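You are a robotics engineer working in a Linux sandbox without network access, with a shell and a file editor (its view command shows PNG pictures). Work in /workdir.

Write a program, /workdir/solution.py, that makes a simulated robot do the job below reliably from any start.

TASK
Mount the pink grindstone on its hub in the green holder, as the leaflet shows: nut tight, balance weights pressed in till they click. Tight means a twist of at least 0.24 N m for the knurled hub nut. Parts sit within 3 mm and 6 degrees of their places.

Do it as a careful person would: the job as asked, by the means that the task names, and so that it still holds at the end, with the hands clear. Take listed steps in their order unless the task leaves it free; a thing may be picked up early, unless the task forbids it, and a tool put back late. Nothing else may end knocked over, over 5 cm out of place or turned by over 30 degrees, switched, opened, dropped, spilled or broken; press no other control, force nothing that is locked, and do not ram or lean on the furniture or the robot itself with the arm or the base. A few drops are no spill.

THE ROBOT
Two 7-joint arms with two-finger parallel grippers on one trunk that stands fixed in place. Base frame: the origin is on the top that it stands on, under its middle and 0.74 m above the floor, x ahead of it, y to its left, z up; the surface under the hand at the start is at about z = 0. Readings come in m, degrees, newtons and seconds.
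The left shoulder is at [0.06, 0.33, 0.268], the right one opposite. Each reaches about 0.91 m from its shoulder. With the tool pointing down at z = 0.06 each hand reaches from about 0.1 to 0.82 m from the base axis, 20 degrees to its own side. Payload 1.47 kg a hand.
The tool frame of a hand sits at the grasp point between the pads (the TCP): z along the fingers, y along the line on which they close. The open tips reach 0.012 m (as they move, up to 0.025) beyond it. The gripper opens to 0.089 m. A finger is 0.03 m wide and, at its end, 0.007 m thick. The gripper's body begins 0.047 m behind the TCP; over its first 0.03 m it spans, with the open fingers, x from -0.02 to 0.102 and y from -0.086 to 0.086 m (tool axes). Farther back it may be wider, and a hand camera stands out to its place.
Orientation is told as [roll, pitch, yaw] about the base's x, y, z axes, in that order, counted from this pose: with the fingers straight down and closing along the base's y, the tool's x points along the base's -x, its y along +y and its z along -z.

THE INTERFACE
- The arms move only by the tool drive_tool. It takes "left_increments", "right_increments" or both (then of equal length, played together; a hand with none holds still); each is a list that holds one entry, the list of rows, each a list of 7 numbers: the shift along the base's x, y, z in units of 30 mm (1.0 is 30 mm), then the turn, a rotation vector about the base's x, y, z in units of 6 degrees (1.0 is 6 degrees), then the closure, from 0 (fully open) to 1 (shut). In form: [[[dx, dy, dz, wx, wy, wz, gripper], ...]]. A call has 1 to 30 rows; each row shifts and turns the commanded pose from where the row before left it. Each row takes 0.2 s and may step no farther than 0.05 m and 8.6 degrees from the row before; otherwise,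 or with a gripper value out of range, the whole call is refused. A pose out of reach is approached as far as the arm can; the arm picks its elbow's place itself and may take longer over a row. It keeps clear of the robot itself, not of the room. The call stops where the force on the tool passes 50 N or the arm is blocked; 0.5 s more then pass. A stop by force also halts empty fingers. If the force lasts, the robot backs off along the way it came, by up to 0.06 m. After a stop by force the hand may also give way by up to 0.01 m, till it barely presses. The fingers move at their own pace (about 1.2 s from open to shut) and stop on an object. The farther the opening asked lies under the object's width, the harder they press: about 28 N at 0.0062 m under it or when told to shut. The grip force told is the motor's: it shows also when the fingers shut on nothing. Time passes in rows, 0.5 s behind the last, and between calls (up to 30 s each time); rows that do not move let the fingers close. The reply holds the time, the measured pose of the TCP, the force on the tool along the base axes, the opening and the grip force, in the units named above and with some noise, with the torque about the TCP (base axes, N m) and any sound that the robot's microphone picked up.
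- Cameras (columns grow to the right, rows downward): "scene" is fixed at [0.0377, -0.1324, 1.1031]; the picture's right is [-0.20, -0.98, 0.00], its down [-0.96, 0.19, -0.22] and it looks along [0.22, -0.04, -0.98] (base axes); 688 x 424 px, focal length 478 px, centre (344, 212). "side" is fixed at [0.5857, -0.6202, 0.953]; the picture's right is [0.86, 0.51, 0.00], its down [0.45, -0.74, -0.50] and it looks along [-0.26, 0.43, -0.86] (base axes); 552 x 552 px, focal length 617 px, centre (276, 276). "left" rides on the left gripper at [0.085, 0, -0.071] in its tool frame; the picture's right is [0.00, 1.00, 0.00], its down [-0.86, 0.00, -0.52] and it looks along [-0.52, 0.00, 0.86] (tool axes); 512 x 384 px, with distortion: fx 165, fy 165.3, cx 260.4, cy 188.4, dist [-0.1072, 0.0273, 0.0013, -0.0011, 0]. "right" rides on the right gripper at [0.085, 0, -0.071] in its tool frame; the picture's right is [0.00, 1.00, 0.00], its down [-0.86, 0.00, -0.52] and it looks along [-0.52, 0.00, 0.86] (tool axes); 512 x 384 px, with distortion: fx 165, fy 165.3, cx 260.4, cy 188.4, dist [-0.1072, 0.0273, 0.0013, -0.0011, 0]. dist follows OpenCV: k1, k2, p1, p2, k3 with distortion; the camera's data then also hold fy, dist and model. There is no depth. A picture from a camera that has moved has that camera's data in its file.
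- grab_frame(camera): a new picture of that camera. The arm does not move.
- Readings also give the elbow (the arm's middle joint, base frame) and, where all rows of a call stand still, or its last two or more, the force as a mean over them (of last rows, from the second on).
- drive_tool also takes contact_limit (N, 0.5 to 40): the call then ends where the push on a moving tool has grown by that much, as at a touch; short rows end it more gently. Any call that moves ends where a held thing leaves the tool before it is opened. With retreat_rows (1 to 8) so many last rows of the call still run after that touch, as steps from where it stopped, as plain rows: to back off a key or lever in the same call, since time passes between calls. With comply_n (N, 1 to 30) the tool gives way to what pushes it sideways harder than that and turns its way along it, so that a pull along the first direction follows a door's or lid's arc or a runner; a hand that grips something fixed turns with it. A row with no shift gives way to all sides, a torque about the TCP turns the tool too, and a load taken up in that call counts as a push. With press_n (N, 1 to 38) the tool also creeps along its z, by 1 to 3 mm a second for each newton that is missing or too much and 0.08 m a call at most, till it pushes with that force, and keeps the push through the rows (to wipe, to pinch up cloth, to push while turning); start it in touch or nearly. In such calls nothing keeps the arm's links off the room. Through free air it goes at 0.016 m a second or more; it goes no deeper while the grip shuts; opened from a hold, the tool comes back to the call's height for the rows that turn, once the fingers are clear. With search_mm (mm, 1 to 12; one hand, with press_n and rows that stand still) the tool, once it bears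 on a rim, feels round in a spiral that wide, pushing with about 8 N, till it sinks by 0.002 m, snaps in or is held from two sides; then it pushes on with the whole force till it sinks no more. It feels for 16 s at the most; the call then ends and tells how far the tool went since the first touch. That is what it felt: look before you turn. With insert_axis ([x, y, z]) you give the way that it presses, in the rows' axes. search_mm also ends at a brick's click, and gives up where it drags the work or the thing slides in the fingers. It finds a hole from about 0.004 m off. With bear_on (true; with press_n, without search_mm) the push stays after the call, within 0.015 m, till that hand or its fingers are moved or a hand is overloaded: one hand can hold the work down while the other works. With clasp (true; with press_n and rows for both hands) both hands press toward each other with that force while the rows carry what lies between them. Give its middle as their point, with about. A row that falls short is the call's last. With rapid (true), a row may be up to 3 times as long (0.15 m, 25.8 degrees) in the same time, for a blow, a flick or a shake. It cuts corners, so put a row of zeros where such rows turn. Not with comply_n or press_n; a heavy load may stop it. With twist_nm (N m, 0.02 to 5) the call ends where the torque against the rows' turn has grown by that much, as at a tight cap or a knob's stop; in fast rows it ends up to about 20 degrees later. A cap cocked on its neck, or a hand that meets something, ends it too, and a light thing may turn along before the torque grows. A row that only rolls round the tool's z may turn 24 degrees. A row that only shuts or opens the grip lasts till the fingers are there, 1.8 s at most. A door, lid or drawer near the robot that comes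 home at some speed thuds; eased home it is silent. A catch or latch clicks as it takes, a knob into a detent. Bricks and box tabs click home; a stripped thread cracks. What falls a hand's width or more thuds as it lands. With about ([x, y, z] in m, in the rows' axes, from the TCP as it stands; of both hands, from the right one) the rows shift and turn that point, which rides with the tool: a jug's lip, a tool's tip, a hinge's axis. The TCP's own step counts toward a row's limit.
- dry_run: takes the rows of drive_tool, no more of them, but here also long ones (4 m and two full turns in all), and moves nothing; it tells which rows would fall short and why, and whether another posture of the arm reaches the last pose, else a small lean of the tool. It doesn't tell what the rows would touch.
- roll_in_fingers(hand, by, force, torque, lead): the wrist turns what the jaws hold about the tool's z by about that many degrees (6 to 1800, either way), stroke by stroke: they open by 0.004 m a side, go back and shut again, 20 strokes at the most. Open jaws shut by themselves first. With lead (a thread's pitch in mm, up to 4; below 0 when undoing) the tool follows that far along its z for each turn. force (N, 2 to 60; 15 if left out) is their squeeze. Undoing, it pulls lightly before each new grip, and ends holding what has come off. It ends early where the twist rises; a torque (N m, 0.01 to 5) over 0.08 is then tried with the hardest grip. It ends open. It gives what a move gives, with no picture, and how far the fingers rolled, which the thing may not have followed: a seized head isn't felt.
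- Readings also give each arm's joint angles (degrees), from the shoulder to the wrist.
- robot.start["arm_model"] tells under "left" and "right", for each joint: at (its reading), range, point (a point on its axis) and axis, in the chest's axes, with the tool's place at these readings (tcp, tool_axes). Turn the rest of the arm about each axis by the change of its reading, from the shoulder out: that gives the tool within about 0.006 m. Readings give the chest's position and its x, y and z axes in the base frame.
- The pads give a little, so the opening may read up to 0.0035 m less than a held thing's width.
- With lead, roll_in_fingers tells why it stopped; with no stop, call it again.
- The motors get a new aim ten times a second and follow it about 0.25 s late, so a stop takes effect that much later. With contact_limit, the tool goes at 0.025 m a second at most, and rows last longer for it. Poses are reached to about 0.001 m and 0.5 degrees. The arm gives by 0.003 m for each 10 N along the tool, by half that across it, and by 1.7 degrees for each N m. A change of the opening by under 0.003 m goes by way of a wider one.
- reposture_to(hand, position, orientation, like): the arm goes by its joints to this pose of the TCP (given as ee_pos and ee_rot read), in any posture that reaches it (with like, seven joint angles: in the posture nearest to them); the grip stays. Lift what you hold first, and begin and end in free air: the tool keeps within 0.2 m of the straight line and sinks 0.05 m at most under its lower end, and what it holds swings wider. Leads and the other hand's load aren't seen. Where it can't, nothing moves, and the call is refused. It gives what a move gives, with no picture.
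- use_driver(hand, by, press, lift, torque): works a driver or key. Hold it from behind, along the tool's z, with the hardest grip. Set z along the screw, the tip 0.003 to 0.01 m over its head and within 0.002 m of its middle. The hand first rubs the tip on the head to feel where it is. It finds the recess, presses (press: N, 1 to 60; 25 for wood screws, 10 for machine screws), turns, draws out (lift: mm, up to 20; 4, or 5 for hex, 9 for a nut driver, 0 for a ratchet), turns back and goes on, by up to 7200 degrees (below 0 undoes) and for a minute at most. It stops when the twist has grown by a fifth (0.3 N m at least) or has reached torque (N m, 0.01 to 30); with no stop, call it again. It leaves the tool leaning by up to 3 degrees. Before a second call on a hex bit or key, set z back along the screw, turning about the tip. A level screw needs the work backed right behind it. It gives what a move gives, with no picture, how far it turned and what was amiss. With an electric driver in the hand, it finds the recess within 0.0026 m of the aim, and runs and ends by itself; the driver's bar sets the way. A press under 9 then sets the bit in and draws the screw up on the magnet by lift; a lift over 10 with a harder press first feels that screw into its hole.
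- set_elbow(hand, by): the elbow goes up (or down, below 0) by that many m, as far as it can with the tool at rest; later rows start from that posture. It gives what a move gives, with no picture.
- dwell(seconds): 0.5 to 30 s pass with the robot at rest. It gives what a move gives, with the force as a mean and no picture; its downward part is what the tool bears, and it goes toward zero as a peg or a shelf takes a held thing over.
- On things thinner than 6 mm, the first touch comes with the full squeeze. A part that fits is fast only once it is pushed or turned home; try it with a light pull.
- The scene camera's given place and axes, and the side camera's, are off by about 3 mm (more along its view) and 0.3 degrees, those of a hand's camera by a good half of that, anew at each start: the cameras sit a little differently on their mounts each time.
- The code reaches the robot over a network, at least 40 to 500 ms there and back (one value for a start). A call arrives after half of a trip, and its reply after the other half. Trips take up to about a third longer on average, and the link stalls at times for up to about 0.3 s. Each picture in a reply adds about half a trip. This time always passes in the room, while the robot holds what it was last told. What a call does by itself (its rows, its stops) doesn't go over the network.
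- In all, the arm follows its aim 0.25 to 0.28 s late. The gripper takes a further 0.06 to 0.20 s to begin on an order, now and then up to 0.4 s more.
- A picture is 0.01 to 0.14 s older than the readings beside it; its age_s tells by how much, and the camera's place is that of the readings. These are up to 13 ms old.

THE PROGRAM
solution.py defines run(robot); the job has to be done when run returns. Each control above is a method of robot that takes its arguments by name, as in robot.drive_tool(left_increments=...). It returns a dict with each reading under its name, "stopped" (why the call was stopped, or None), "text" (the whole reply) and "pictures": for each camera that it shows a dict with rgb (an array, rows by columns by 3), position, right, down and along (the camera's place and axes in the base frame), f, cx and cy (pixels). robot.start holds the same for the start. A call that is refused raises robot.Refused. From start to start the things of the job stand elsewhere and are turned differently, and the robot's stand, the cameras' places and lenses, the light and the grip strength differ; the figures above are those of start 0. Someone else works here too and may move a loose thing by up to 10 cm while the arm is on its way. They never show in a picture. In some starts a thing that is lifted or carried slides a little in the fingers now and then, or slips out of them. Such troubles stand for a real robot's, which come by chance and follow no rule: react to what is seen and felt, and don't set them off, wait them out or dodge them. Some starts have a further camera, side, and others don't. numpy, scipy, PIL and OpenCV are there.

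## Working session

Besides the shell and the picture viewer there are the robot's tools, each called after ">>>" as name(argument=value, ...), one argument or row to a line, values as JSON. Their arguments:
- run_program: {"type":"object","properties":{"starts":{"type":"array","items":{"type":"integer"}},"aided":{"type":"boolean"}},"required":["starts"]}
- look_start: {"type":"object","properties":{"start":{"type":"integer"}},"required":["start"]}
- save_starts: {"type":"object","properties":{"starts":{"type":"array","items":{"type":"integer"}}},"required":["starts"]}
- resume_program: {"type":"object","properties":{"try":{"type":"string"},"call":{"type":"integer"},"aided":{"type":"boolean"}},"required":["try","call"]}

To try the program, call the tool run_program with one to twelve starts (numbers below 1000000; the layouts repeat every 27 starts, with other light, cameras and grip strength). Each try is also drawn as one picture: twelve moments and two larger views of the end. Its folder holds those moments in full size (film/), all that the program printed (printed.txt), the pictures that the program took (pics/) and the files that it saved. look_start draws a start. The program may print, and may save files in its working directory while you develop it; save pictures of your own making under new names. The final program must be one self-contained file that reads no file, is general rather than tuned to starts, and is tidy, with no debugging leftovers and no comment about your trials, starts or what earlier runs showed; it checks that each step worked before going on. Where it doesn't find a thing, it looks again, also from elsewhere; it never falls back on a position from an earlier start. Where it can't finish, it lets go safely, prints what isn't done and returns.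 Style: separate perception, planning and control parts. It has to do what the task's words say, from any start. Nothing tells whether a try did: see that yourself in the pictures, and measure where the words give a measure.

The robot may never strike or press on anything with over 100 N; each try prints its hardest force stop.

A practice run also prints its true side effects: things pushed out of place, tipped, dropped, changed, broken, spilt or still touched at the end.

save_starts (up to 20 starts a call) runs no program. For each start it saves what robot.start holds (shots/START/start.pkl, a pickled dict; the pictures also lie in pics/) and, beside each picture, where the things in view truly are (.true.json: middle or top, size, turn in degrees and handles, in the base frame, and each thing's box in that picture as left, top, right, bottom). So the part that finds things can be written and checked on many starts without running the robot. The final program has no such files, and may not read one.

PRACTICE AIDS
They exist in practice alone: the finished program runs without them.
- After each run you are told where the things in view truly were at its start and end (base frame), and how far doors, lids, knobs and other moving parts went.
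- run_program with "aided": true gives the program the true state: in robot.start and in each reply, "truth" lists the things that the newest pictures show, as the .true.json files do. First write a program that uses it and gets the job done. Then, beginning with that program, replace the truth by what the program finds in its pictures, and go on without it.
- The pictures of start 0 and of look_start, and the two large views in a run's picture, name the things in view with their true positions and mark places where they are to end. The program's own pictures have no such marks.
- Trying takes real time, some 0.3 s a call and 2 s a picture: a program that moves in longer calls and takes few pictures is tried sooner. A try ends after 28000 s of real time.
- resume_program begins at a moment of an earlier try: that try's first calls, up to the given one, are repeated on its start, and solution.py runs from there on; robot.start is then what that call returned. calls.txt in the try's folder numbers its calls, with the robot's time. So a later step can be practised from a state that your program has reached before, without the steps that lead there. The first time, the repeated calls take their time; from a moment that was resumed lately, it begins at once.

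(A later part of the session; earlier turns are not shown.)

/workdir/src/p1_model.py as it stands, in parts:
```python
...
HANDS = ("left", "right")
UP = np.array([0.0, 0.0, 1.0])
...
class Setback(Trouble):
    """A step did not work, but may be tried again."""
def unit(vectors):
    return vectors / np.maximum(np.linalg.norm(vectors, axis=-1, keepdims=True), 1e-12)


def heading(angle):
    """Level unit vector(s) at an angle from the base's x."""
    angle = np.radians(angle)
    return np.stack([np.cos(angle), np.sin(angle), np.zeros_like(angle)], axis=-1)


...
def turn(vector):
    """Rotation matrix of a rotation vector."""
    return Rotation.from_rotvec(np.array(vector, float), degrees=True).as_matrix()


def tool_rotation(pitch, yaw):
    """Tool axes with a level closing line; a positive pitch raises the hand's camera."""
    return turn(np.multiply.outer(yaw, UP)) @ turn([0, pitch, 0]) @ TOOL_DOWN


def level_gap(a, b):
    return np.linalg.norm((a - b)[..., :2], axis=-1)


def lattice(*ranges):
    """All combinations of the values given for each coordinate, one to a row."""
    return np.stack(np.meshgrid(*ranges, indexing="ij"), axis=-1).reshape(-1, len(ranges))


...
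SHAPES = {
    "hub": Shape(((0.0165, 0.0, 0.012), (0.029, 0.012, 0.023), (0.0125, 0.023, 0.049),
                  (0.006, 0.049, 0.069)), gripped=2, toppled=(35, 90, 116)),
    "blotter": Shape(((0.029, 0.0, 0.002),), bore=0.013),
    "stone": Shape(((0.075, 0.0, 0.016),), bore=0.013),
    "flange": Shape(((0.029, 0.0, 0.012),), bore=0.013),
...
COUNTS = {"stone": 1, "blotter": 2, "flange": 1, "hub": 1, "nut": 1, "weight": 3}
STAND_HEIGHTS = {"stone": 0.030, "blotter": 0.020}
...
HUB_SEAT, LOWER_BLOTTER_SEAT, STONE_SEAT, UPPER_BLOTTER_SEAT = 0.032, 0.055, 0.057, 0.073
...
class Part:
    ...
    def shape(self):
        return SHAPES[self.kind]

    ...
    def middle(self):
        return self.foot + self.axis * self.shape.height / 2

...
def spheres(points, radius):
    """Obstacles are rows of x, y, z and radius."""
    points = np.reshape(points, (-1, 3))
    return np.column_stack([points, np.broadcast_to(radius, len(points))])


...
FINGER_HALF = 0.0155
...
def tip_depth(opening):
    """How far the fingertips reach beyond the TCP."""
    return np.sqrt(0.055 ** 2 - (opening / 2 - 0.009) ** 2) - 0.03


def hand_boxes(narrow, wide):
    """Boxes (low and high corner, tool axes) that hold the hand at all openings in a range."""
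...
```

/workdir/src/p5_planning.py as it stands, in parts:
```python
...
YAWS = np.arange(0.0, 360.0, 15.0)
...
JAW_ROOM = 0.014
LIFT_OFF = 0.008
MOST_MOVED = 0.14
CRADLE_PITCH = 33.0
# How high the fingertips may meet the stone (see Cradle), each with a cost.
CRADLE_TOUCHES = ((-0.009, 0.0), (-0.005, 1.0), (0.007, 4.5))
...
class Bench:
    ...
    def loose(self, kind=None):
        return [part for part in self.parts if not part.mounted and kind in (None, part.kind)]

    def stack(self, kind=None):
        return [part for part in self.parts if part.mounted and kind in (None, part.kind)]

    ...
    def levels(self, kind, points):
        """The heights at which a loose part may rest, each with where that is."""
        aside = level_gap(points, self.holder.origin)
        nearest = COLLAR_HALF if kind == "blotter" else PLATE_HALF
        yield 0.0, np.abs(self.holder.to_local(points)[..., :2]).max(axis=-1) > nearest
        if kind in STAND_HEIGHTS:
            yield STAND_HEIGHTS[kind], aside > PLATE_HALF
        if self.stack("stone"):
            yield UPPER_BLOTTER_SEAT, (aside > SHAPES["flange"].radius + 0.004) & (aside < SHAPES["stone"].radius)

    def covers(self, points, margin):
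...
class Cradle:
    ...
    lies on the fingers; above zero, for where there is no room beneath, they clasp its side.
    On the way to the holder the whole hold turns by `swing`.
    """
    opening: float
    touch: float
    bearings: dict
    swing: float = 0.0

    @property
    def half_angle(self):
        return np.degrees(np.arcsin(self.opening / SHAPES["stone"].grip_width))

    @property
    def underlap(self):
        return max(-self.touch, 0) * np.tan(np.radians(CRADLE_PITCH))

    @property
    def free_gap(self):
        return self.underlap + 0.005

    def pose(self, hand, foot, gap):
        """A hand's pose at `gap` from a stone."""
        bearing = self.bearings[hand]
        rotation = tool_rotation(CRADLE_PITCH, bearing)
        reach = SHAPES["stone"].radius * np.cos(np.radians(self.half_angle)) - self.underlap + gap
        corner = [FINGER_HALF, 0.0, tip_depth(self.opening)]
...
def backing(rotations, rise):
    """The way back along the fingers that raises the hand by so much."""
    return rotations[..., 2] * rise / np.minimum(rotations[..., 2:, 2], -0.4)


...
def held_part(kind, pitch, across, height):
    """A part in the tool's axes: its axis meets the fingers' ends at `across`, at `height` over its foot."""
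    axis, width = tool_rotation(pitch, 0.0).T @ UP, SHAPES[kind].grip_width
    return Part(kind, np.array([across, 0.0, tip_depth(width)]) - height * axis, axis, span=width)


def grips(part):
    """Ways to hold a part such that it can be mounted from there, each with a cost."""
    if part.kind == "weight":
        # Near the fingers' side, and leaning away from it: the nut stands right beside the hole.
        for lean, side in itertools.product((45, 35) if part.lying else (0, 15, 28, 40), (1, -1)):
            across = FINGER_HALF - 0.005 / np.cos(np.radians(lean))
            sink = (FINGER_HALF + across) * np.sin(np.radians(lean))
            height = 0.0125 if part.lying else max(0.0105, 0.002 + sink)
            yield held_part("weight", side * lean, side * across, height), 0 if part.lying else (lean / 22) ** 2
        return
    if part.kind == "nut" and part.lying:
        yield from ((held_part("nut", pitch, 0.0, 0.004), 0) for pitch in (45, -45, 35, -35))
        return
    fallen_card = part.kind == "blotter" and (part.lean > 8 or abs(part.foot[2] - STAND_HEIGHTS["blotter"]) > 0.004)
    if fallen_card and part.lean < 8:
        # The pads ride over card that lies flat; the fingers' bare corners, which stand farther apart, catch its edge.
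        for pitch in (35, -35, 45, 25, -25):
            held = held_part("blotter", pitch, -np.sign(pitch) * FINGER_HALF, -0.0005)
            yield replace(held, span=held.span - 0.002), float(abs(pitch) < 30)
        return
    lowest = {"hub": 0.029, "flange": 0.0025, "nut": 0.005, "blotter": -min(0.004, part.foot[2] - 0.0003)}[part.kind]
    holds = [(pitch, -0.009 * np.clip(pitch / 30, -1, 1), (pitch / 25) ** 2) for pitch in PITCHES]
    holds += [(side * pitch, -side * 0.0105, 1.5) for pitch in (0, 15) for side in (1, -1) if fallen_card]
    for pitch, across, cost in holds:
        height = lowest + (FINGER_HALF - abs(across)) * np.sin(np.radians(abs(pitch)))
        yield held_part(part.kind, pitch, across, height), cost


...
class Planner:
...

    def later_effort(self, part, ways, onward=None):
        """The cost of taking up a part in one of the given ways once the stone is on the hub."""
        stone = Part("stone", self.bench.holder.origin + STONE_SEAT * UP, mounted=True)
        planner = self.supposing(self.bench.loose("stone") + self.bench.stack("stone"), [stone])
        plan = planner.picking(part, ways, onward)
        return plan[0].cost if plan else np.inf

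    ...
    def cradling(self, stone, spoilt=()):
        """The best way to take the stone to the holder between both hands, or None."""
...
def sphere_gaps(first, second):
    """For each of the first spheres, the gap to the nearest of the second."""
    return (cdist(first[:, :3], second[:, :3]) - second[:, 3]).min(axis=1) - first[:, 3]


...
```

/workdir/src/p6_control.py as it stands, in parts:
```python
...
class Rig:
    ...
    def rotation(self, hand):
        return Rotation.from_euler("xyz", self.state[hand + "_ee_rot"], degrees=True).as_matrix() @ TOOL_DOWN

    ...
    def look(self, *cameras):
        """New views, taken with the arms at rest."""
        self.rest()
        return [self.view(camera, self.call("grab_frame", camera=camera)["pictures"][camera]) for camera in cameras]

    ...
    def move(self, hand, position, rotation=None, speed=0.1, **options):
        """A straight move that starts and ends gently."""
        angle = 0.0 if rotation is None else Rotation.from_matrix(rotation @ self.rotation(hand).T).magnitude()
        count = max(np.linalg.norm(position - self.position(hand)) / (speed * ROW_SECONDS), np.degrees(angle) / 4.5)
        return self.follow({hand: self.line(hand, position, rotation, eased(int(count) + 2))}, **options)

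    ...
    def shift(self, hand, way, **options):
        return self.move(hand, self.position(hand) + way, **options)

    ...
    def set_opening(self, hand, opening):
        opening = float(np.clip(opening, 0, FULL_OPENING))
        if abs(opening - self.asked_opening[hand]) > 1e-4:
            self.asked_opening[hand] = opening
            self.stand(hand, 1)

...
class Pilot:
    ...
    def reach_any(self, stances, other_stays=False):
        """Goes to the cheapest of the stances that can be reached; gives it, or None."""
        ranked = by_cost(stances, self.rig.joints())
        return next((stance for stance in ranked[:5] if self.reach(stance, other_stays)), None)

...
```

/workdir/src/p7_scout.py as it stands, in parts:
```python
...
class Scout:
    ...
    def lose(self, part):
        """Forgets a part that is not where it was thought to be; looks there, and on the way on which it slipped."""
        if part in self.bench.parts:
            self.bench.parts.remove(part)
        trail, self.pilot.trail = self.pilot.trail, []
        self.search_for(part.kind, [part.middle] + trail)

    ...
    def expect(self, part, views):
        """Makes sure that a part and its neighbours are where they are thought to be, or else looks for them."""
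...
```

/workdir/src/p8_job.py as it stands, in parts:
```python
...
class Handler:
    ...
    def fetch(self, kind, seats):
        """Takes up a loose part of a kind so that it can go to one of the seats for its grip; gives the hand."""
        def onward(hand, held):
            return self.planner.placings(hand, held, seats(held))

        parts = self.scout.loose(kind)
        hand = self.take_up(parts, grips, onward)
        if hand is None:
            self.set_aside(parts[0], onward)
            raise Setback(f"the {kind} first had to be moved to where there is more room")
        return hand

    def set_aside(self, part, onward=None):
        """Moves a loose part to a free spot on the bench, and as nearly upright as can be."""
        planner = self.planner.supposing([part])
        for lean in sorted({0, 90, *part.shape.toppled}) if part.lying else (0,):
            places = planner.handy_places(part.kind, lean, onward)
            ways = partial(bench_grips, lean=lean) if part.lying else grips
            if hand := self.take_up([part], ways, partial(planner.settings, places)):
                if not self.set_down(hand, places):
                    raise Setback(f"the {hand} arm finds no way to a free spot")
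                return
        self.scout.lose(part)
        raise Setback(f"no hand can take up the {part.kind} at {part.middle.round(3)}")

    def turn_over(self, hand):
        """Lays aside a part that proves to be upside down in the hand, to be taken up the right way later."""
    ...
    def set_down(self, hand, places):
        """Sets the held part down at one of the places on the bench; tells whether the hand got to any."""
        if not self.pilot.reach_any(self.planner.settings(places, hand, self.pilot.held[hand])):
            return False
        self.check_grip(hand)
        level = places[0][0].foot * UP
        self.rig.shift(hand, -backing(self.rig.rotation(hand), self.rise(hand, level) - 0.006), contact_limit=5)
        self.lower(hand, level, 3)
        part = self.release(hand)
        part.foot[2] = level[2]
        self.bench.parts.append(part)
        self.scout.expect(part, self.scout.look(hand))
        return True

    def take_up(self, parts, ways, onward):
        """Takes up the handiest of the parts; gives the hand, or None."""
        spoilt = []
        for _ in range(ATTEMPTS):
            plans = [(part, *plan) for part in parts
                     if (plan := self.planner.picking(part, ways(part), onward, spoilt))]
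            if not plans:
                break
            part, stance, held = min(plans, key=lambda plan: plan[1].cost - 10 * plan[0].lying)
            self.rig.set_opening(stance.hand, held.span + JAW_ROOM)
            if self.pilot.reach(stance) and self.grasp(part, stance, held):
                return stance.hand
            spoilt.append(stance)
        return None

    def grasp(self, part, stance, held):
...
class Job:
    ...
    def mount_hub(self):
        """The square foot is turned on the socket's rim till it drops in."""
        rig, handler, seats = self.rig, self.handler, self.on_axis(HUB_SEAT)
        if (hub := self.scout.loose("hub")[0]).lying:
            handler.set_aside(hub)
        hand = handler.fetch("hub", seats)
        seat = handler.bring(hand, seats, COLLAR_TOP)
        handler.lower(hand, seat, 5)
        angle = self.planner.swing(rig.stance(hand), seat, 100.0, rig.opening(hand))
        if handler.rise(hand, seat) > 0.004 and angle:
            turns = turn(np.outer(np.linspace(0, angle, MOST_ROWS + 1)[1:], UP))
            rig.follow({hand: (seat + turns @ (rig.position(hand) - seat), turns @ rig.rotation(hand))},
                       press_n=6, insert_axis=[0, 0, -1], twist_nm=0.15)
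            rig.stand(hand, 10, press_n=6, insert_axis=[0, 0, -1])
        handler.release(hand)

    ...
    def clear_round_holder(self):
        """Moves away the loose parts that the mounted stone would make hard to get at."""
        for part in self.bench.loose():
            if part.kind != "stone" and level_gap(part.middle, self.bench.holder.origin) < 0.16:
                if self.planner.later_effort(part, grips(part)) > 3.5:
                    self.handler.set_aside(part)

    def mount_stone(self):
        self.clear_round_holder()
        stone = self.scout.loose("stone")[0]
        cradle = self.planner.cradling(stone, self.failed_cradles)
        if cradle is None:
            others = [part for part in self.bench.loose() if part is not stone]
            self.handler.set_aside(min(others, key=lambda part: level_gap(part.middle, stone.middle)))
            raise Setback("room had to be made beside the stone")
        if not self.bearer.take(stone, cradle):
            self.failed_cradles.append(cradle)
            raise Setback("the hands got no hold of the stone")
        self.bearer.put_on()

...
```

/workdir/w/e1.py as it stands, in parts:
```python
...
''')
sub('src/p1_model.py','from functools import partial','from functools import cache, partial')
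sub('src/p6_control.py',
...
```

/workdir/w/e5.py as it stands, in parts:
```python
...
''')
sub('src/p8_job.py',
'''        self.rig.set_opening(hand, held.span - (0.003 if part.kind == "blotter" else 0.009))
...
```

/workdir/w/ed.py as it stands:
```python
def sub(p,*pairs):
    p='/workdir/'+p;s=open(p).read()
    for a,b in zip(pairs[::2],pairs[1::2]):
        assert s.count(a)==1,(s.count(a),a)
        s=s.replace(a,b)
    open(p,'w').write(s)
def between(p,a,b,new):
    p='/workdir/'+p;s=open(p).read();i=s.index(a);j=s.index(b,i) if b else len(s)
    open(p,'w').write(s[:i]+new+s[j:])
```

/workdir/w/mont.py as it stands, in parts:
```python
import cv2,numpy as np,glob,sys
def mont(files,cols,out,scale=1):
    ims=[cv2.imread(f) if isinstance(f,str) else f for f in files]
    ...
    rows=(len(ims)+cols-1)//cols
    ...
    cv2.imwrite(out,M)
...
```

```bash
cd /workdir; cat src/p4_find.py; sed -n 303,328p src/p5_planning.py; cat w/drop.py w/drop_b.py w/ed.py; cat w/sm.py
```

```text
LEVEL = np.eye(3)[:2]
LEAST_SUPPORT = {"stone": 0.45, "blotter": 0.5, "flange": 0.42, "hub": 0.33, "nut": 0.4, "weight": 0.45}
SURE_SUPPORT = {"stone": 0.6, "blotter": 0.76, "flange": 0.65, "hub": 0.55, "nut": 0.62, "weight": 0.8}


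def best_views(views, point):
    """The hand cameras' views that show a point best."""
    shown = [view for view in views
             if view.camera in HANDS and view.sees(point[None])[0] and unit(view.origin - point)[2] > 0.45]
    return sorted(shown, key=lambda view: view.pixel_size(point) / unit(view.origin - point)[2])[:3]


def leaning(part, step, most):
    """The part as it is, and turned about its middle in all directions by whole steps."""
    vectors = sorted(lattice(*[spaced(-most, most, step)] * 2) @ LEVEL, key=np.linalg.norm)
    rotations = turn([vector for vector in vectors if np.linalg.norm(vector) < most + 1])
    return [part.moved(rotation, part.middle - rotation @ part.middle) for rotation in rotations]


def resting_poses(kind, point, lean, step=15.0):
    """A part that rests with a lean and its middle over a point, in directions that lie a step apart."""
    shape = SHAPES[kind]
    axes = turn(lean * heading(np.arange(0.0, 360.0, step if lean % 180 else 360.0))) @ UP
    return [Part(kind, point + shape.rest_height(lean) * UP - shape.height / 2 * axis * [1, 1, 0], axis)
            for axis in axes]


def fit_resting(views, poses, reach):
    """The pose, near the given ones and on their level, that the pictures show; and how clearly."""
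    views = best_views(views, poses[0].middle)
    return fit_part(views, poses, LEVEL, reach, [UP]) if views else (poses[0], 0.0)


def fit_fallen(views, kind, point):
    """The pose of a part that has toppled near a point, or else lies there aslant on something; and how clearly."""
    shape, views = SHAPES[kind], best_views(views, point)
    if shape.toppled:
        poses = [pose for lean in shape.toppled for pose in resting_poses(kind, point, lean)]
        return fit_resting(views, poses, 0.007 + 0.15 * shape.height)
    poses = [pose for height in (0.003, 0.011, 0.019, 0.027)
             for pose in leaning(Part(kind, point * [1, 1, 0] + height * UP), 13, 39) if -0.004 < pose.ground]
    return fit_part(views, poses, np.eye(3), 0.01, LEVEL) if len(views) > 1 else (poses[0], 0.0)


def find_parts(chart, kind, height, allowed):
    """The parts of a kind that rest at a height, each after a measure of how sure that is."""
    score = np.max([chart.match(name, lift=height) for name in (kind, "lying " + kind) if name in PATTERNS], axis=0)
    found, least = [], LEAST_SUPPORT[kind]
    for point, value in chart.peaks(np.where(allowed, score, -1), 0.2, COUNTS[kind] + 3):
        part, support = fit_resting(chart.views, [Part(kind, point + height * UP)], 0.009)
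        if support < SURE_SUPPORT[kind] or (kind == "blotter" and height == 0):
            fallen, more = fit_fallen(chart.views, kind, point + height * UP)
            part, support = (fallen, more - 0.04) if more - 0.04 > support else (part, support)
        if support > least:
            found.append((support + 0.3 * value, part))
    return found


def find_fixtures(bench, views):
    chart = Chart(views, *bench.bounds(), 0.003)
    allowed, any_yaw = bench.covers(chart.points, 0.06), np.arange(0.0, 180.0, 6.0)
    yaws = {"crate": bench.holder.yaw + np.array([0, 90]), "block": any_yaw, "board": any_yaw}
    found = {name: chart.best_place(name, yaws[name], allowed) for name in yaws}
    return {name: place for name, (place, score) in found.items() if score > 0.3}


def find_loose_parts(bench, views, low, high):
    """The parts that the views show within a rectangle, as many as are still to be mounted."""
    chart = Chart(views, low, high, 0.002)
    allowed, parts = bench.open_at(chart.points), []
    for kind in COUNTS:
        wanted = len(parts) + bench.unmounted(kind)
        found = [entry for height, level in bench.levels(kind, chart.points) if wanted > len(parts)
                 for entry in find_parts(chart, kind, height, allowed & level)]
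        for _, part in sorted(found, key=lambda entry: -entry[0]):
            apart = all(level_gap(part.middle, known.middle) > 0.011 for known in parts + bench.stack(kind))
            if len(parts) < wanted and apart and bench.open_at(part.middle):
                parts.append(part)
                allowed &= level_gap(chart.points, part.middle) > min(part.shape.radius + 0.004, 0.045)
    return parts


def fit_held(views, part, closing):
    """A part between fingers that close along the given line, after it may have slid down in them."""
    slides = [UP, 0.15 * closing]
    _, unmoved = fit_part(views, [part], 0.2 * np.array(slides), 0.004)
    slid, support = fit_part(views, [part.moved(np.eye(3), -0.006 * UP)], slides, 0.007)
    return (slid, support) if support > unmoved + 0.05 else (part, unmoved)


def fit_stacked(views, kind, origin, heights):
    """The pose of a part on or near the holder's axis: upright at one of the heights, or caught at a slant."""
    fits = [fit_part(views, [Part(kind, origin + height * UP) for height in heights], np.eye(3), 0.008, LEVEL)]
    if fits[0][1] < SURE_SUPPORT[kind]:
        caught = {"hub": COLLAR_TOP, "nut": STUD_TOP}.get(kind, SPIGOT_TOP) - 0.003
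        slanted = [pose for height in (caught, caught - 0.008)
                   for pose in leaning(Part(kind, origin + height * UP), 10, 40 if kind == "blotter" else 30)]
        fits.append(fit_part(views, slanted, np.eye(3), 0.008, LEVEL))
    return max(fits, key=lambda fit: fit[1])


def find_holes(views, flange):
    """The middles of the flange's three holes, and how clearly they show."""
    angles, around = np.arange(0.0, 120.0, 0.5), heading(np.arange(0.0, 360.0, 20.0))
    middles = flange.foot + flange.shape.height * UP + HOLE_CIRCLE * heading(angles[:, None] + [0, 120, 240])
    points = middles[:, :, None] + np.vstack([0.003 * around, 0.0038 * around])
    directions = np.broadcast_to(np.cross(UP, np.tile(around, (2, 1))), points.shape).reshape(-1, 3)
    points, total, count = points.reshape(-1, 3), 0.0, 1.0
    for view in views:
        seen = in_sight(view, points, "flange").reshape(len(angles), -1)
        total += (seen * edge_support(view, *edge_pixels(view, points, directions)).reshape(seen.shape)).sum(axis=1)
        count += seen.sum(axis=1)
    support = ndimage.gaussian_filter1d(total / count, 3, mode="wrap")
    return middles[support.argmax()], support.max() - np.median(support)
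    def clearance(self, hand, positions, rotations, joints, boxes, obstacles, held=None):
        """For each pose, the least distance of arm, hand and held part from the obstacles."""
        centres, halves = boxes.mean(axis=1), (boxes[:, 1] - boxes[:, 0]) / 2
        chain = self.chains[hand]
        apart = np.vstack([obstacles[level_gap(obstacles[:, :3], chain.shoulder) > 0.001],
                           spheres(self.chains[other(hand)].shoulder + np.outer([0.05, 0.2], UP), 0.14)])
        least = []
        for position, rotation, links in zip(positions, rotations, chain.links(joints)):
            local = (obstacles[:, :3] - position) @ rotation
            near = np.linalg.norm(local - [0, 0, -0.09], axis=1) - obstacles[:, 3] < 0.23
            local, radii = local[near], obstacles[near, 3]
            beyond = np.abs(local[:, None] - centres) - halves
            gaps = [np.linalg.norm(np.maximum(beyond, 0), axis=2).min(axis=1) - radii,
                    sphere_gaps(links, apart), self.bench.wall_room(links[:, :3]) - links[:, 3],
                    self.bench.wall_room(centres @ rotation.T + position) - 0.05]
            floors = position[2] + centres @ rotation[2] - halves @ np.abs(rotation[2])
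            may_touch = (boxes[:, 0, 2] > -0.035) & (floors > -0.0015)
            gaps.append(floors + 0.05 * may_touch)
            if held is not None:
                along = (local - held.foot) @ held.axis
                aside = np.linalg.norm(np.cross(local - held.foot, held.axis), axis=1)
                gaps += [np.hypot(np.maximum(aside - radius, 0), along - np.clip(along, bottom, top)) - radii + 0.0015
                         for radius, bottom, top in held.shape.sections]
            least.append(np.concatenate(gaps).min())
        return np.array(least)

DROP = {}
_reach = Pilot.reach
def _w(self, goal, other_stays=False):
    DROP['pilot'] = self; return _reach(self, goal, other_stays)
Pilot.reach = _w
_rep = Rig.reposture
def _w(rig, stance):
    hand = stance.hand; held = DROP['pilot'].held[hand]
    if 'rng' not in DROP:
        DROP['rng'] = rng = np.random.default_rng(int(rig.robot.start['pictures']['scene']['rgb'].sum()))
        DROP['todo'] = list(rng.choice(['hub', 'blotter', 'nut', 'weight', 'flange'], 2, False, [.2, .35, .15, .15, .15]))
    rng = DROP['rng']
    if held and held.kind in DROP['todo']:
        u = rng.uniform(0.0, 1.0); q0 = rig.joints()[hand]; q = q0 + u * (stance.joints - q0)
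        p, R, _, _ = rig.chains[hand].forward(np.array([q, q + 0.05 * (stance.joints - q0)]))
        if _rep(rig, Stance(hand, p[0], R[0], q)):
            DROP['todo'].remove(held.kind); ask = rig.asked_opening[hand]
            way = unit((p[1] - p[0]) * [1, 1, 0]) * rng.uniform(0.0, 0.06)
            print(f'DROP {held.kind} {u:.2f} {rig.position(hand).round(2)}')
            rig.asked_opening[hand] = min(held.span + 0.008, FULL_OPENING)
            rig.follow({hand: rig.line(hand, rig.position(hand) + way, None, np.array([.25, .5, .75, 1]))})
            rig.set_opening(hand, ask)
    return _rep(rig, stance)
Rig.reposture = _w
DROP = {}
_reach = Pilot.reach
def _w(self, goal, other_stays=False):
    DROP['pilot'] = self; return _reach(self, goal, other_stays)
Pilot.reach = _w
_rep = Rig.reposture
def _w(rig, stance):
    hand = stance.hand; held = DROP['pilot'].held[hand]
    if 'rng' not in DROP:
        DROP['rng'] = rng = np.random.default_rng(int(rig.robot.start['pictures']['scene']['rgb'].sum()))
        DROP['todo'] = ['blotter']; DROP['second'] = False
    rng = DROP['rng']
    if DROP['pilot'].planner.bench.stack('stone') and not DROP['second']: DROP['second'] = True; DROP['todo'] = ['blotter']
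    if held and held.kind in DROP['todo']:
        u = rng.uniform(0.02, 0.15) if rng.random() < 0.6 else rng.uniform(0.75, 0.98); q0 = rig.joints()[hand]; q = q0 + u * (stance.joints - q0)
        p, R, _, _ = rig.chains[hand].forward(np.array([q, q + 0.05 * (stance.joints - q0)]))
        if _rep(rig, Stance(hand, p[0], R[0], q)):
            DROP['todo'].remove(held.kind); ask = rig.asked_opening[hand]
            way = unit((p[1] - p[0]) * [1, 1, 0]) * rng.uniform(0.0, 0.06)
            print(f'DROP {held.kind} {u:.2f} {rig.position(hand).round(2)}')
            rig.asked_opening[hand] = min(held.span + 0.008, FULL_OPENING)
            rig.follow({hand: rig.line(hand, rig.position(hand) + way, None, np.array([.25, .5, .75, 1]))})
            rig.set_opening(hand, ask)
    return _rep(rig, stance)
Rig.reposture = _w
def _w(self): raise Trouble('end of test')
Job.mount_flange = _w
def sub(p,*pairs):
    p='/workdir/'+p;s=open(p).read()
    for a,b in zip(pairs[::2],pairs[1::2]):
        assert s.count(a)==1,(s.count(a),a)
        s=s.replace(a,b)
    open(p,'w').write(s)
def between(p,a,b,new):
    p='/workdir/'+p;s=open(p).read();i=s.index(a);j=s.index(b,i) if b else len(s)
    open(p,'w').write(s[:i]+new+s[j:])
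import sys,glob,re
for d in sorted(glob.glob(f'/workdir/runs/{sys.argv[1]}_start*'),key=lambda d:int(d.split('start')[-1])):
    o=[]
    for l in open(d+'/log.txt'):
        l=l.strip()
        if l.startswith('## Done'): o.append('|')
        elif l.startswith('## Setback'): o.append('{'+l[12:70]+'}')
        elif l.startswith('##'): o.append('{'+l[3:90]+'}')
        elif l.startswith('>> grasp'): m=re.search(r'\[(\w\w).*?; (\w).*pitch (-?\d+)',l);o.append(m[1]+':'+m[2]+m[3])
        elif l.startswith('>> take'): o.append('st:'+re.search(r'touch=([-.\d]+)',l)[1])
        elif l.startswith('<<') and l.endswith('False'): o.append('!'+l.split()[1])
        elif l.startswith(('>> set_aside','>> search','>> press','>> feel_way')): o.append(l.split()[1])
        elif 'search_mm' in l: o.append('srch')
        elif l.startswith('> heard'): o.append('('+l[9:]+')')
        elif l.startswith('HELD'):
            m=re.search(r'moved \[(.*?)\]',l);v=max(abs(float(x)) for x in m[1].split())
            if v>1.5: o.append('slid%.0f'%v)
        elif l.startswith('REFUSED'): o.append('REF')
        elif 'STOP' in l and not re.search('force on the tool|sank|twist at|torque grew|held thing',l): o.append('STOP:'+l.split('STOP')[1][:60])
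        elif 'Traceback' in l: o.append('CRASH')
    print(d.split('start')[-1],*o)
```

```bash
cd /workdir; cat w/x2.py; cat w/c34.py; cat w/dbg.py w/trace.py; cat w/off.py
```

```text
def run(robot):
    rig = Rig.__new__(Rig); rig.robot = robot; rig.sounds = []; rig.state = robot.dwell(seconds=0.5)
    rig.asked_opening = {h: rig.opening(h) for h in HANDS}; h = min(HANDS, key=lambda h: rig.position(h)[2])
    rng = np.random.default_rng(0)
    def true(near):
        T = [t for t in robot.grab_frame(camera='scene')['truth'] + robot.grab_frame(camera=h)['truth'] if 'card' in t['name']]
        t = min(T, key=lambda t: level_gap(np.array(t['centre']), near)); return np.array(t['centre']), t['tilt']
    c, _ = true(rig.position(h)); side = 1 if h == 'right' else -1; yaw = -30.0 if h == 'right' else 150.0
    def st(): return f"z{(rig.position(h) + rig.rotation(h) @ [-side * FINGER_HALF, 0, tip_depth(rig.opening(h))])[2]*1000:.1f} F{rig.force(h)[2]} w{rig.opening(h)*1000:.1f}/{rig.state[h+'_gripper_force']}"
    for pitch, force, off in [(p, f, o) for p in (45, 55) for f in (-0.0018, -0.001, 0.0) for o in (-0.001, -0.0024, -0.0038)]:
        R = tool_rotation(side * pitch, yaw); corner = R @ [-side * FINGER_HALF, 0, tip_depth(0.058)] - off * unit(R[:, 2] * [1, 1, 0])
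        rig.set_opening(h, 0.07)
        rig.align(h, c * [1, 1, 0] + force * UP - corner, R, speed=0.025, contact_limit=5)
        o = [st()]
        rig.set_opening(h, 0.053)
        o.append(st()); rig.shift(h, 0.008 * UP, speed=0.02); o.append(st())
        if rig.grip_force(h) > 1.5:
            rig.shift(h, 0.08 * UP, speed=0.15); rig.rest(5); rig.shift(h, -0.08 * UP, speed=0.1)
        up = rig.grip_force(h) > 1.5
        print(pitch, force, off * 1000, '|', ' | '.join(o), 'UP' if up else 'no')
        if up: rig.shift(h, -0.005 * UP, speed=0.02)
        rig.set_opening(h, 0.07); rig.shift(h, 0.005 * UP); c, _ = true(c)
from off import *
for d,i in (('024_start60',69),('024_start60',92),('025_start64',26),('028_start65',44),('028_start67',26),('028_start70',26),('028_start70',29),('029_start84',59)):
    n=int(d.split('start')[1])%27
    V,E=loadviews('/workdir/runs/'+d)
    S=pickle.load(open(f'/workdir/shots/{n}/start.pkl','rb'));ch={h:Chain(S,h) for h in HANDS}
    b=truebench(n);b.surveyed=True;b.fixtures=find_fixtures(b,V[:16])
    for p in b.loose('blotter'): b.stands.append(stand_spheres(p))
    T=[t for t in V[i].truth if 'card' in t['name'] and t['tilt']>5][0];c=np.array(T['centre'])
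    b.parts=[truepart(t) for t in V[i].truth if t['name'] in KIND and t is not T]
    for p in b.parts: p.mounted=level_gap(p.foot,b.holder.origin)<0.005
    vs=V[i:i+3]
    for v in vs: v.screens=list(b.parts)
    F=[p for p in find_loose_parts(b,vs,c-0.15,c+0.15) if p.kind=='blotter' and level_gap(p.middle,c)<0.02]
    if not F: print(d,'not found');continue
    p=F[0];b.parts.append(p);P=Planner(ch,b);t0=time.time()
    r=P.picking(p,grips(p))
    print(d,c,T['tilt'],((p.middle-c)*1000).round(1),round(p.lean),r and (r[0].hand,yp(r[0].rotation),round(r[0].cost,1),round(pitch_of(r[1])),r[1].foot),'%.1fs'%(time.time()-t0))

# ---- development wrapper ----
import pickle, time, traceback, builtins
np.set_printoptions(precision=4, suppress=True, linewidth=220)
DBG = {'n': 0, 'calls': 0, 'truth': {}, 'tag': '', 'cpu': time.process_time()}
def log(*a):
    with open('log.txt', 'a') as f: builtins.print(*a, file=f)
def print(*a):
    log('##', *a); builtins.print(*a)
_call, _view = Rig.call, Rig.view
def _where():
    return '/'.join(f.name for f in traceback.extract_stack() if f.name not in ('run', '<module>', '_dview', '_where', 'look', '<listcomp>', '<lambda>', '_w', 'main', '_dcall') and 'solution' in f.filename)
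def _dcall(self, control, **a):
    cpu = time.process_time() - DBG['cpu']
    if cpu > 3: log('   cpu %.1f' % cpu)
    try:
        r = _call(self, control, **a)
    except self.robot.Refused as e:
        log('   REFUSED', control, a if control != 'drive_tool' else '', str(e)[:300]); raise
    finally: DBG['cpu'] = time.process_time()
    DBG['calls'] += 1
    if control == 'grab_frame':
        DBG['truth'] = r.get('truth')
        return r
    hs = [h for h in HANDS if h + '_increments' in a or a.get('hand') == h]
    if hs: DBG['hs'] = hs
    for h in DBG.get('hs', []):
        log(f"   {r['time_s']:6.1f} {control[:5]} {h[0]}", ' '.join(f'{k}={v}' for k, v in a.items() if not k.endswith('ments') and k not in ('hand', 'position', 'orientation', 'like', 'about', 'insert_axis', 'seconds')),
              (np.array(r[h + '_ee_pos']) * 1000).round(1), r[h + '_ee_rot'], 'F', r[h + '_contact_force'], 'Mz', r[h + '_moment'][2], 'w', r[h + '_gripper_width'], r[h + '_gripper_force'],
              ('dq%.0f' % np.abs(np.array(a['like']) - r[h + '_joint angles']).max()) if 'like' in a else '', 'STOP ' + r['stopped'][:160] if r['stopped'] else '')
    for l in r['text'].split('\n'):
        if l and not l.startswith(('left_', 'right_', 'chest', 'time_s', 'stopped')) and 'joints allow' not in l: log('      >', l[:250])
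    return r
def _dview(self, camera, picture):
    v = _view(self, camera, picture)
    truth = DBG['truth'] if DBG['calls'] else self.robot.start.get('truth')
    v.id = DBG['n']; DBG['n'] += 1; v.truth = truth
    p = {k: x for k, x in picture.items() if k != 'rgb'}; p['png'] = cv2.imencode('.png', picture['rgb'])[1].tobytes()
    p['position'] = v.given_origin; p.update(zip(CAMERA_AXES, v.given_axes))
    tag = DBG['tag'] or _where()
    pickle.dump(dict(camera=camera, picture=p, links=v.links, hands=v.hands, colour=v.bench_colour, error=self.mount_errors.get(camera), truth=truth, tag=tag, time=self.state['time_s']), open(f'v{v.id:03d}.pkl', 'wb'))
    log(f'   view {v.id} {camera} {tag}')
    return v
Rig.call, Rig.view = _dcall, _dview
KIND = {'wheel hub': 'hub', 'blue card blotter': 'blotter', 'pink grindstone': 'stone', 'outer flange': 'flange', 'knurled hub nut': 'nut', 'brass balance weight': 'weight'}
def truepart(t):
    k = KIND[t['name']]; c = np.array(t['centre'])
    if t['tilt'] > 45:
        ax = heading(float(t['yaw']) - 90); return Part(k, c - ax * SHAPES[k].height / 2, ax)
    return Part(k, np.array([c[0], c[1], t['foot_top_z'][0]]))

def _tr(kind, near):
    T = [t for t in DBG['truth'] or [] if KIND.get(t['name']) == kind]
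    if not T: return ''
    t = min(T, key=lambda t: np.linalg.norm(t['centre'] - near))
    return f"ERR {((near - t['centre']) * 1000).round(1)} tilt {t['tilt']} yaw {t['yaw']}"
def _ps(p): return f"{p.kind} {(p.foot * 1000).round(1)} ax {np.degrees(p.axis[:2]).round(1)}"
def _wrapfit(name):
    f = globals()[name]
    def _w(*a, **k):
        r = f(*a, **k)
        who = traceback.extract_stack()[-2].name
        if who not in ('find_parts', 'fit_resting', 'fit_held', 'fit_stacked') and not (who in ('strayed', '<listcomp>') and r[1] > 0.8 * LEAST_SUPPORT[r[0].kind]):
            log('   FIT', who, _ps(r[0]), 's%.2f' % r[1], _tr(r[0].kind, r[0].middle))
        return r
    globals()[name] = _w
for _n in ('fit_resting', 'fit_held', 'fit_stacked', 'fit_part'): _wrapfit(_n)
def _show(x):
    if isinstance(x, Part): return _ps(x)
    if isinstance(x, Stance): return f"{x.hand} {(x.position * 1000).round()} yaw {wrap(azimuth(x.rotation[:, 1]) - 90):.0f} pitch {np.degrees(np.arctan2(x.rotation[2, 0], -x.rotation[2, 2])):.0f} c{x.cost:.1f}"
    if isinstance(x, (list, tuple)): return '[' + '; '.join(map(_show, x)) + ']'
    if isinstance(x, View): return 'v%d' % x.id
    if isinstance(x, (float, np.floating)): return '%.4f' % x
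    return str(x) if isinstance(x, (str, int, bool, np.bool_, np.ndarray, Cradle, type(None))) else '.'
def _wrapm(cls, name, before=True):
    f = getattr(cls, name) if cls else globals()[name]
    def _w(*a, **k):
        if before: log('>>', name, _show(a[1:]))
        r = f(*a, **k)
        if r is not None: log('<<', name, _show(r))
        return r
    setattr(cls, name, _w) if cls else globals().__setitem__(name, _w)
for _c, _ns in ((Handler, 'grasp set_aside release press'), (Rig, 'feel_way'), (Scout, 'search_near search_bench'), (Bench, 'note'), (StoneBearer, 'take'), (Job, 'inspect inspect_weight inspect_nut press_home')):
    for _n in _ns.split(): _wrapm(_c, _n)
for _c, _ns in ((Handler, 'rise'), (None, 'find_holes')):
    for _n in _ns.split(): _wrapm(_c, _n, False)
_cal = calibrate
def calibrate(views, holder):
    r = _cal(views, holder); log('CALIB', r)
    pickle.dump(dict(holder=(r[0].origin, r[0].yaw), errors=r[1]), open('calib.pkl', 'wb'))
    return r
_conf = Scout.confirm
def _w(part, views):
    log('   SHARE', part.kind, '%.2f' % share_in_sight(views, part)); return _conf(part, views)
Scout.confirm = staticmethod(_w)
_cg = Handler.check_grip
def _w(self, hand):
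    h = self.pilot.held[hand]; _cg(self, hand); g = self.pilot.held[hand]
    log('   HELD', h.kind, 'moved', ((g.middle - h.middle) * 1000).round(1), 'pitch %.1f -> %.1f' % (pitch_of(h), pitch_of(g)), 'before:', _tr(h.kind, h.moved(self.rig.rotation(hand), self.rig.position(hand)).middle))
Handler.check_grip = _w
def print(*a):
    log('##', *a)
    if not str(a[0]).lower().startswith('done'): builtins.print(*a)
_run = run
def run(robot):
    try: _run(robot)
    except Exception:
        log(traceback.format_exc()); builtins.print('CRASH', traceback.format_exc().splitlines()[-1])
import glob,pickle,json,sys,time
exec(''.join(open(f).read() for f in sorted(glob.glob('/workdir/src/p[0-9]*.py'))))
from mont import mont
np.set_printoptions(precision=3,suppress=True,linewidth=200)
LAY=pickle.load(open('/workdir/w/layouts.pkl','rb'))
KIND={'wheel hub':'hub','blue card blotter':'blotter','pink grindstone':'stone','outer flange':'flange','knurled hub nut':'nut','brass balance weight':'weight'}
def rpy(e): return Rotation.from_euler('xyz',e,degrees=True).as_matrix()@TOOL_DOWN
def mkview(c,p,S,ch,bc=None):
    links=np.vstack([MAST]+[ch[h].column for h in HANDS]+[ch[h].links(np.array(S[h+'_joint angles']))[0] for h in HANDS])
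    v=View(c,p,links,[(np.array(S[h+'_ee_pos']),rpy(S[h+'_ee_rot']),hand_boxes(S[h+'_gripper_width'],S[h+'_gripper_width'])) for h in HANDS],bc); v.rgb=p['rgb']; return v
def startviews(s):
    S=pickle.load(open(f'/workdir/shots/{s}/start.pkl','rb')); ch={h:Chain(S,h) for h in HANDS}
    return S,[mkview(c,p,S,ch) for c,p in S['pictures'].items()]
def truepart(t):
    k=KIND[t['name']];c=np.array(t['centre'])
    if t['tilt']>45:
        ax=heading(float(t['yaw'])-90);return Part(k,c-ax*SHAPES[k].height/2,ax)
    return Part(k,np.array([c[0],c[1],t['foot_top_z'][0]]))
def truebench(s):
    l=LAY[s];lf=[t for t in l['T'] if t['name']=='leaflet'][0]
    b=Bench(Place(np.array([*l['H'],0]),l['yaw']),Place(np.array([*lf['centre'][:2],0])-heading(lf['yaw']+90.)*0.0965,lf['yaw']+90),[np.zeros(3),np.array([.06,.33,0]),np.array([.06,-.33,0])])
    b.fixtures['crate']=Place(b.holder.to_base([0.338,-0.41,0]),l['yaw']+3)
    for t in l['T']:
        if t['name'] in KIND: b.parts.append(truepart(t))
        n=t['name'].split()[-1]
        if n in('block','board'): b.fixtures[n]=Place(np.array([*t['centre'][:2],0]),t['yaw'])
        if n=='rest': b.stands.append(spheres(np.array([*t['centre'][:2],0.025])+0.026*heading(YAWS),0.01))
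    return b
def yp(R): return round(float(wrap(azimuth(R[:,1])-90))),round(float(np.degrees(np.arctan2(R[2,0],-R[2,2]))))
def loadviews(d,err=True):
    V=[]
    try: E=pickle.load(open(d+'/calib.pkl','rb'))
    except FileNotFoundError: E=None
    for f in sorted(glob.glob(d+'/v[0-9]*.pkl')):
        r=pickle.load(open(f,'rb'));p=r['picture'];p['rgb']=cv2.imdecode(np.frombuffer(p['png'],np.uint8),1)
        v=View(r['camera'],p,r['links'],r['hands'],r['colour']);v.rgb=p['rgb'];v.truth=r['truth'];v.tag=r['tag'];v.id=int(f[-7:-4]);v.rec=r
        if err and E and v.camera in E['errors']: v.remount(E['errors'][v.camera])
        V.append(v)
    return V,E
import os
RUNS=[d for d in sorted(glob.glob('/workdir/runs/01[23]_*')) if os.path.exists(d+'/calib.pkl')]
def trueparts(V):
    P=[]
    for v in V:
        for t in v.truth or []:
            if t['name'] in KIND and all(level_gap(p.middle,np.array(t['centre']))>0.005 or p.kind!=KIND[t['name']] for p in P): P.append(truepart(t))
    return P
def crop(v,c,half=0.04,size=200,parts=(),pts=None):
    px=v.project(c[None])[0];r=half/v.pixel_size(c);k=size/(2*r)
    M=np.array([[k,0,size/2-k*px[0]],[0,k,size/2-k*px[1]]])
    im=cv2.warpAffine(np.clip(v.rgb[...,::-1]*(130/v.bench_colour.mean()),0,255).astype(np.uint8),M,(size,size),flags=cv2.INTER_CUBIC)
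    L=[outline(v,p)[0]@p.frame.T+p.foot for p in parts]+([] if pts is None else [pts])
    for P,col in zip(L,((0,255,0),(0,0,255),(255,255,0))*5):
        for q in v.project(P)@M[:,:2].T+M[:,2]:
            if 0<=q[0]<size-1 and 0<=q[1]<size-1: im[int(q[1]+.5),int(q[0]+.5)]=col
    return im
def label(im,t):
    for i,l in enumerate(t.split('\n')): cv2.putText(im,l,(2,11+12*i),0,0.38,(0,255,255),1)
    return im
```

```bash
cd /workdir/w; cat > e40.py <<'EOF'
from ed import *
sub('src/p1_model.py','''    @property
    def ground(self):''','''    @property
    def on_stand(self):
        return self.lean < 8 and abs(self.foot[2] - STAND_HEIGHTS.get(self.kind, np.inf)) < 0.004

    @property
    def fallen(self):
        return self.lying or (self.kind in STAND_HEIGHTS and not self.on_stand)

    @property
    def ground(self):''')
between('src/p5_planning.py','    fallen_card = part.kind','    lowest = {"hub"','''    fallen_card = part.kind == "blotter" and part.fallen
    if fallen_card and part.lean < 8:
        # The pads ride over card that lies flat; the fingers' bare corners, which stand farther apart, catch its edge.
        for pitch, cost in ((55, 0.0), (45, 0.3), (35, 3.0), (-35, 3.0)):
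            held = held_part("blotter", pitch, -np.sign(pitch) * FINGER_HALF, -0.0008)
            ahead = tool_rotation(pitch, 0.0).T @ [-0.0022 * np.sign(pitch), 0.0, 0.0]
            yield replace(held, foot=held.foot + ahead, span=held.span - 0.0015), cost
        return
''')
sub('src/p5_planning.py','''        if self.stack("stone"):
            yield UPPER_BLOTTER_SEAT, (aside > SHAPES["flange"].radius + 0.004) & (aside < SHAPES["stone"].radius)
''','''        if self.stack("hub" if kind == "blotter" else "stone"):
            innermost = 0.005 if kind in ("blotter", "flange") else SHAPES["flange"].radius + 0.004
            yield UPPER_BLOTTER_SEAT, (aside > innermost) & (aside < SHAPES["stone"].radius)
''','MOST_MOVED = 0.14\n','MOST_MOVED = 0.14\nDRAG_RISE, DRAG_WAY = 0.1, 0.04\n',
'''    def later_effort(''','''    def draggings(self, part):
        """The way that takes a hemmed-in part into the open, and stances from which a fingertip comes down on it."""
        obstacles = self.obstacles([part])
        tops = obstacles[:, 2] + obstacles[:, 3]
        hemming = obstacles[(tops > part.ground + 0.003) & (tops < 0.25)] * [1, 1, 0, 1]
        bearing = YAWS[sum(sphere_gaps(spheres(part.middle * [1, 1, 0] + share * DRAG_WAY * heading(YAWS), 0.0), hemming)
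                           for share in (0.4, 1.0, 2.0)).argmax()]
        rotations = np.vstack([turn(lean * heading(bearing + swerve)) @ tool_rotation(0.0, bearing + YAWS[::6])
                               for lean, swerve in itertools.product((15, 35, 55), (50, 90, 130))])
        corners = lattice([-FINGER_HALF, FINGER_HALF], [-0.007, 0.007], [tip_depth(0.0)])
        tips = np.array([min(corners @ rotation.T, key=UP.dot) for rotation in rotations])
        way, higher = DRAG_WAY * heading(bearing), obstacles[tops > part.middle[2]]
        return way, [replace(stance, cost=stance.cost + 3 * outward)
                     for hand, outward in itertools.product(HANDS, (0.0, 0.7))
                     for stance in self.stances(hand, part.middle + outward * part.shape.radius * unit(way) - tips,
                                                rotations, backing(rotations, DRAG_RISE), hand_boxes(0.0, 0.0),
                                                np.vstack([higher, higher - np.append(way, 0.0)]))]

    def later_effort(''')
sub('src/p4_find.py','''            apart = all(level_gap(part.middle, known.middle) > 0.011 for known in parts + bench.stack(kind))
''','''            apart = (all(level_gap(part.middle, known.middle) > 0.011 for known in parts)
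                     and all(np.linalg.norm(part.middle - known.middle) > 0.011 for known in bench.stack(kind)))
''','''np.where(allowed, score, -1), 0.2, COUNTS[kind] + 3):''','''np.where(allowed, score, -1), 0.08 if kind == "blotter" else 0.2, COUNTS[kind] + 3):''')
sub('src/p8_job.py','''        if hand is None:
            self.set_aside(parts[0], onward)
            raise Setback(f"the {kind} first had to be moved to where there is more room")
        return hand
''','''        if hand is None:
            if not self.set_aside(parts[0], onward):
                self.drag(parts[0])
            raise Setback(f"the {kind} first had to be moved to where there is more room")
        return hand
''','''and as nearly upright as can be."""''','''and as nearly upright as can be; tells whether it did."""''',
'''                return
        self.scout.lose(part)
        raise Setback(f"no hand can take up the {part.kind} at {part.middle.round(3)}")
''','''                return True
        return False

    def drag(self, part):
        """Draws a part that no grip gets at into the open with a fingertip, and looks for it afresh."""
        way, stances = self.planner.draggings(part)
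        if not part.on_stand and (stance := self.pilot.reach_any(stances)):
            rig, hand = self.rig, stance.hand
            self.scout.expect(part, self.scout.look(hand))
            rig.set_opening(hand, 0.0)
            rig.shift(hand, -backing(stance.rotation, DRAG_RISE + 0.002), contact_limit=3)
            rig.shift(hand, way, speed=0.01, press_n=4, insert_axis=[0, 0, -1])
            rig.move(hand, stance.position + way, speed=0.05)
            rig.set_opening(hand, part.shape.grip_width + JAW_ROOM)
        self.scout.lose(part)
        raise Setback(f"no hand could take up the {part.kind} at {part.middle.round(3)}")
''','10 * plan[0].lying','10 * plan[0].fallen',
'''        if (hub := self.scout.loose("hub")[0]).lying:
            handler.set_aside(hub)
''','''        if (hub := self.scout.loose("hub")[0]).lying and not handler.set_aside(hub):
            handler.drag(hub)
''')
between('src/p8_job.py','        for part in self.bench.loose():\n            if part.kind != "stone"','        if not self.bearer.take','''        for part in self.bench.loose():
            if part.kind != "stone" and not part.on_stand and level_gap(part.middle, self.bench.holder.origin) < 0.16:
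                effort = self.planner.later_effort(part, grips(part))
                if effort > 3.5 and not self.handler.set_aside(part) and effort == np.inf:
                    self.handler.drag(part)

    def mount_stone(self):
        self.clear_round_holder()
        stone = self.scout.loose("stone")[0]
        cradle = self.planner.cradling(stone, self.failed_cradles)
        if cradle is None:
            nearest = sorted(self.bench.loose(), key=lambda part: level_gap(part.middle, stone.middle))[1:3]
            if not any(level_gap(part.middle, stone.middle) < 0.2 and self.handler.set_aside(part) for part in nearest):
                self.scout.lose(stone)
            raise Setback("there was no room for both hands beside the stone")
''')
EOF
python3 e40.py; cd ..; w/build.sh; awk 'length>120{print FILENAME": "FNR}' src/*; ls runs | tail -40 | tr '\n' ' '; python3 w/sm.py 030 | cut -c1-700
```

```text
2448 solution.py
src/p5_planning.py: 413
024_start66 025_start55 025_start58 025_start59 025_start60 025_start64 025_start66 026_start59 027_start59 028_start59 028_start60 028_start65 028_start67 028_start69 028_start70 028_start71 028_start72 029_start73 029_start74 029_start75 029_start76 029_start77 029_start78 029_start80 029_start81 029_start82 029_start83 029_start84 029_start85 030_start84 030_start86 030_start87 030_start88 030_start89 030_start90 030_start91 030_start92 031_start87 032_start87 033_start87 84 hu:l-15 | bl:r0 {DROP blotter 0.95 [ 0.34 -0.06  0.15]} {the blotter slipped out of the right hand.} search_near !inspect bl:l0 | set_aside search_near {no hand can take up the blotter at [ 0.367 -0.017  0.011].} set_aside search_near {no hand can take up the blotter at [ 0.367 -0.017  0.012].} set_aside search_near {no hand can take up the blotter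 at [ 0.367 -0.017  0.012].} set_aside search_near {no hand can take up the blotter at [ 0.367 -0.017  0.011].} set_aside search_near {no hand can take up the blotter at [ 0.367 -0.017  0.011].} set_aside search_near {no hand can take up the blotter at [ 0.367 -0.016  0.012].} set_aside search_near {no hand can take up the blotter at [ 0.367 -0.
86 hu:l0 | bl:r0 {DROP blotter 0.94 [ 0.36 -0.15  0.14]} {the blotter slipped out of the right hand.} search_near search_near search_near !inspect bl:r0 | st:-0.009 | search_bench set_aside search_near {no hand can take up the blotter at [ 0.338 -0.118  0.017].} search_bench set_aside search_near {no hand can take up the blotter at [ 0.338 -0.118  0.017].} search_bench set_aside search_near {no hand can take up the blotter at [ 0.338 -0.118  0.017].} search_bench set_aside search_near {no hand can take up the blotter at [ 0.338 -0.118  0.017].} search_bench set_aside search_near {no hand can take up the blotter at [ 0.338 -0.118  0.017].} search_bench set_aside search_near {no hand can take 
87 hu:l0 | bl:r0 {DROP blotter 0.13 [0.31 0.23 0.15]} (thud) {the blotter slipped out of the right hand.} search_near search_near !inspect bl:r0 | st:-0.009 | bl:r-2 {DROP blotter 0.08 [0.32 0.2  0.15]} (thud) {the blotter slipped out of the right hand.} search_near search_near !inspect bl:r45 !grasp bl:l-35 {the blotter slipped out of the left hand.} search_near bl:r45 !grasp bl:l-35 {the blotter slipped out of the left hand.} search_near bl:r45 {the blotter slipped out of the right hand.} search_near bl:r45 !grasp bl:l-35 {the blotter slipped out of the left hand.} search_near bl:r45 {the blotter slipped out of the right hand.} search_near bl:r45 !grasp bl:l-35 {the blotter slipped out of 
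88 hu:l0 | bl:r0 {DROP blotter 0.07 [0.42 0.2  0.15]} {the blotter slipped out of the right hand.} search_near search_near !inspect bl:l0 | st:-0.009 | bl:r1 {DROP blotter 0.05 [0.42 0.16 0.14]} (thud) {the blotter slipped out of the right hand.} search_near search_near !inspect bl:r-2 | {Stopped: end of test. Not done: outer flange on, nut on the stud, nut tight, first weig}
89 hu:l0 | bl:r0 {DROP blotter 0.13 [0.28 0.2  0.15]} (thud) {the blotter slipped out of the right hand.} search_near search_near !inspect bl:r0 !inspect press | st:-0.009 | bl:r42 {DROP blotter 0.85 [ 0.35 -0.04  0.15]} {the blotter slipped out of the right hand.} search_near search_near !inspect search_bench search_near set_aside search_near {no hand can take up the blotter at [ 0.342 -0.056  0.074].} set_aside search_near {no hand can take up the blotter at [ 0.342 -0.056  0.074].} search_bench search_near set_aside search_near {no hand can take up the blotter at [ 0.342 -0.056  0.074].} set_aside search_near {no hand can take up the blotter at [ 0.333 -0.025  0.028].} set_aside search_ne
90 hu:l0 | bl:r0 {DROP blotter 0.86 [ 0.35 -0.13  0.14]} {the blotter slipped out of the right hand.} search_near !inspect bl:r57 !inspect press !inspect bl:l-19 | st:-0.009 | bl:r0 {DROP blotter 0.97 [ 0.36 -0.17  0.14]} {the blotter slipped out of the right hand.} !inspect press !inspect bl:l17 | {Stopped: end of test. Not done: outer flange on, nut on the stud, nut tight, first weig}
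91 hu:r15 | bl:r0 {DROP blotter 0.80 [ 0.37 -0.01  0.16]} (thud) {the blotter slipped out of the right hand.} search_near !inspect bl:r0 | set_aside search_near {no hand can take up the blotter at [ 0.367 -0.014  0.011].} set_aside search_near {no hand can take up the blotter at [ 0.367 -0.014  0.011].} set_aside search_near {no hand can take up the blotter at [ 0.367 -0.014  0.01 ].} set_aside search_near {no hand can take up the blotter at [ 0.367 -0.014  0.01 ].} set_aside search_near {no hand can take up the blotter at [ 0.367 -0.014  0.011].} st:-0.009 | bl:l51 {DROP blotter 0.91 [ 0.34 -0.05  0.15]} {the blotter slipped out of the left hand.} search_near search_near !inspect search_ben
92 search_bench hu:r0 | bl:l0 {DROP blotter 0.08 [ 0.32 -0.02  0.14]} (thud) {the blotter slipped out of the left hand.} search_near !inspect bl:r0 | set_aside search_near {no hand can take up the blotter at [ 0.329 -0.035  0.014].} set_aside search_near {no hand can take up the blotter at [ 0.329 -0.035  0.014].} set_aside search_near {no hand can take up the blotter at [ 0.329 -0.035  0.014].} st:-0.009 | bl:l-1 {DROP blotter 0.11 [ 0.34 -0.06  0.15]} (thud) {the blotter slipped out of the left hand.} search_near !inspect bl:l3 | {Stopped: end of test. Not done: outer flange on, nut on the stud, nut tight, first weig}
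```

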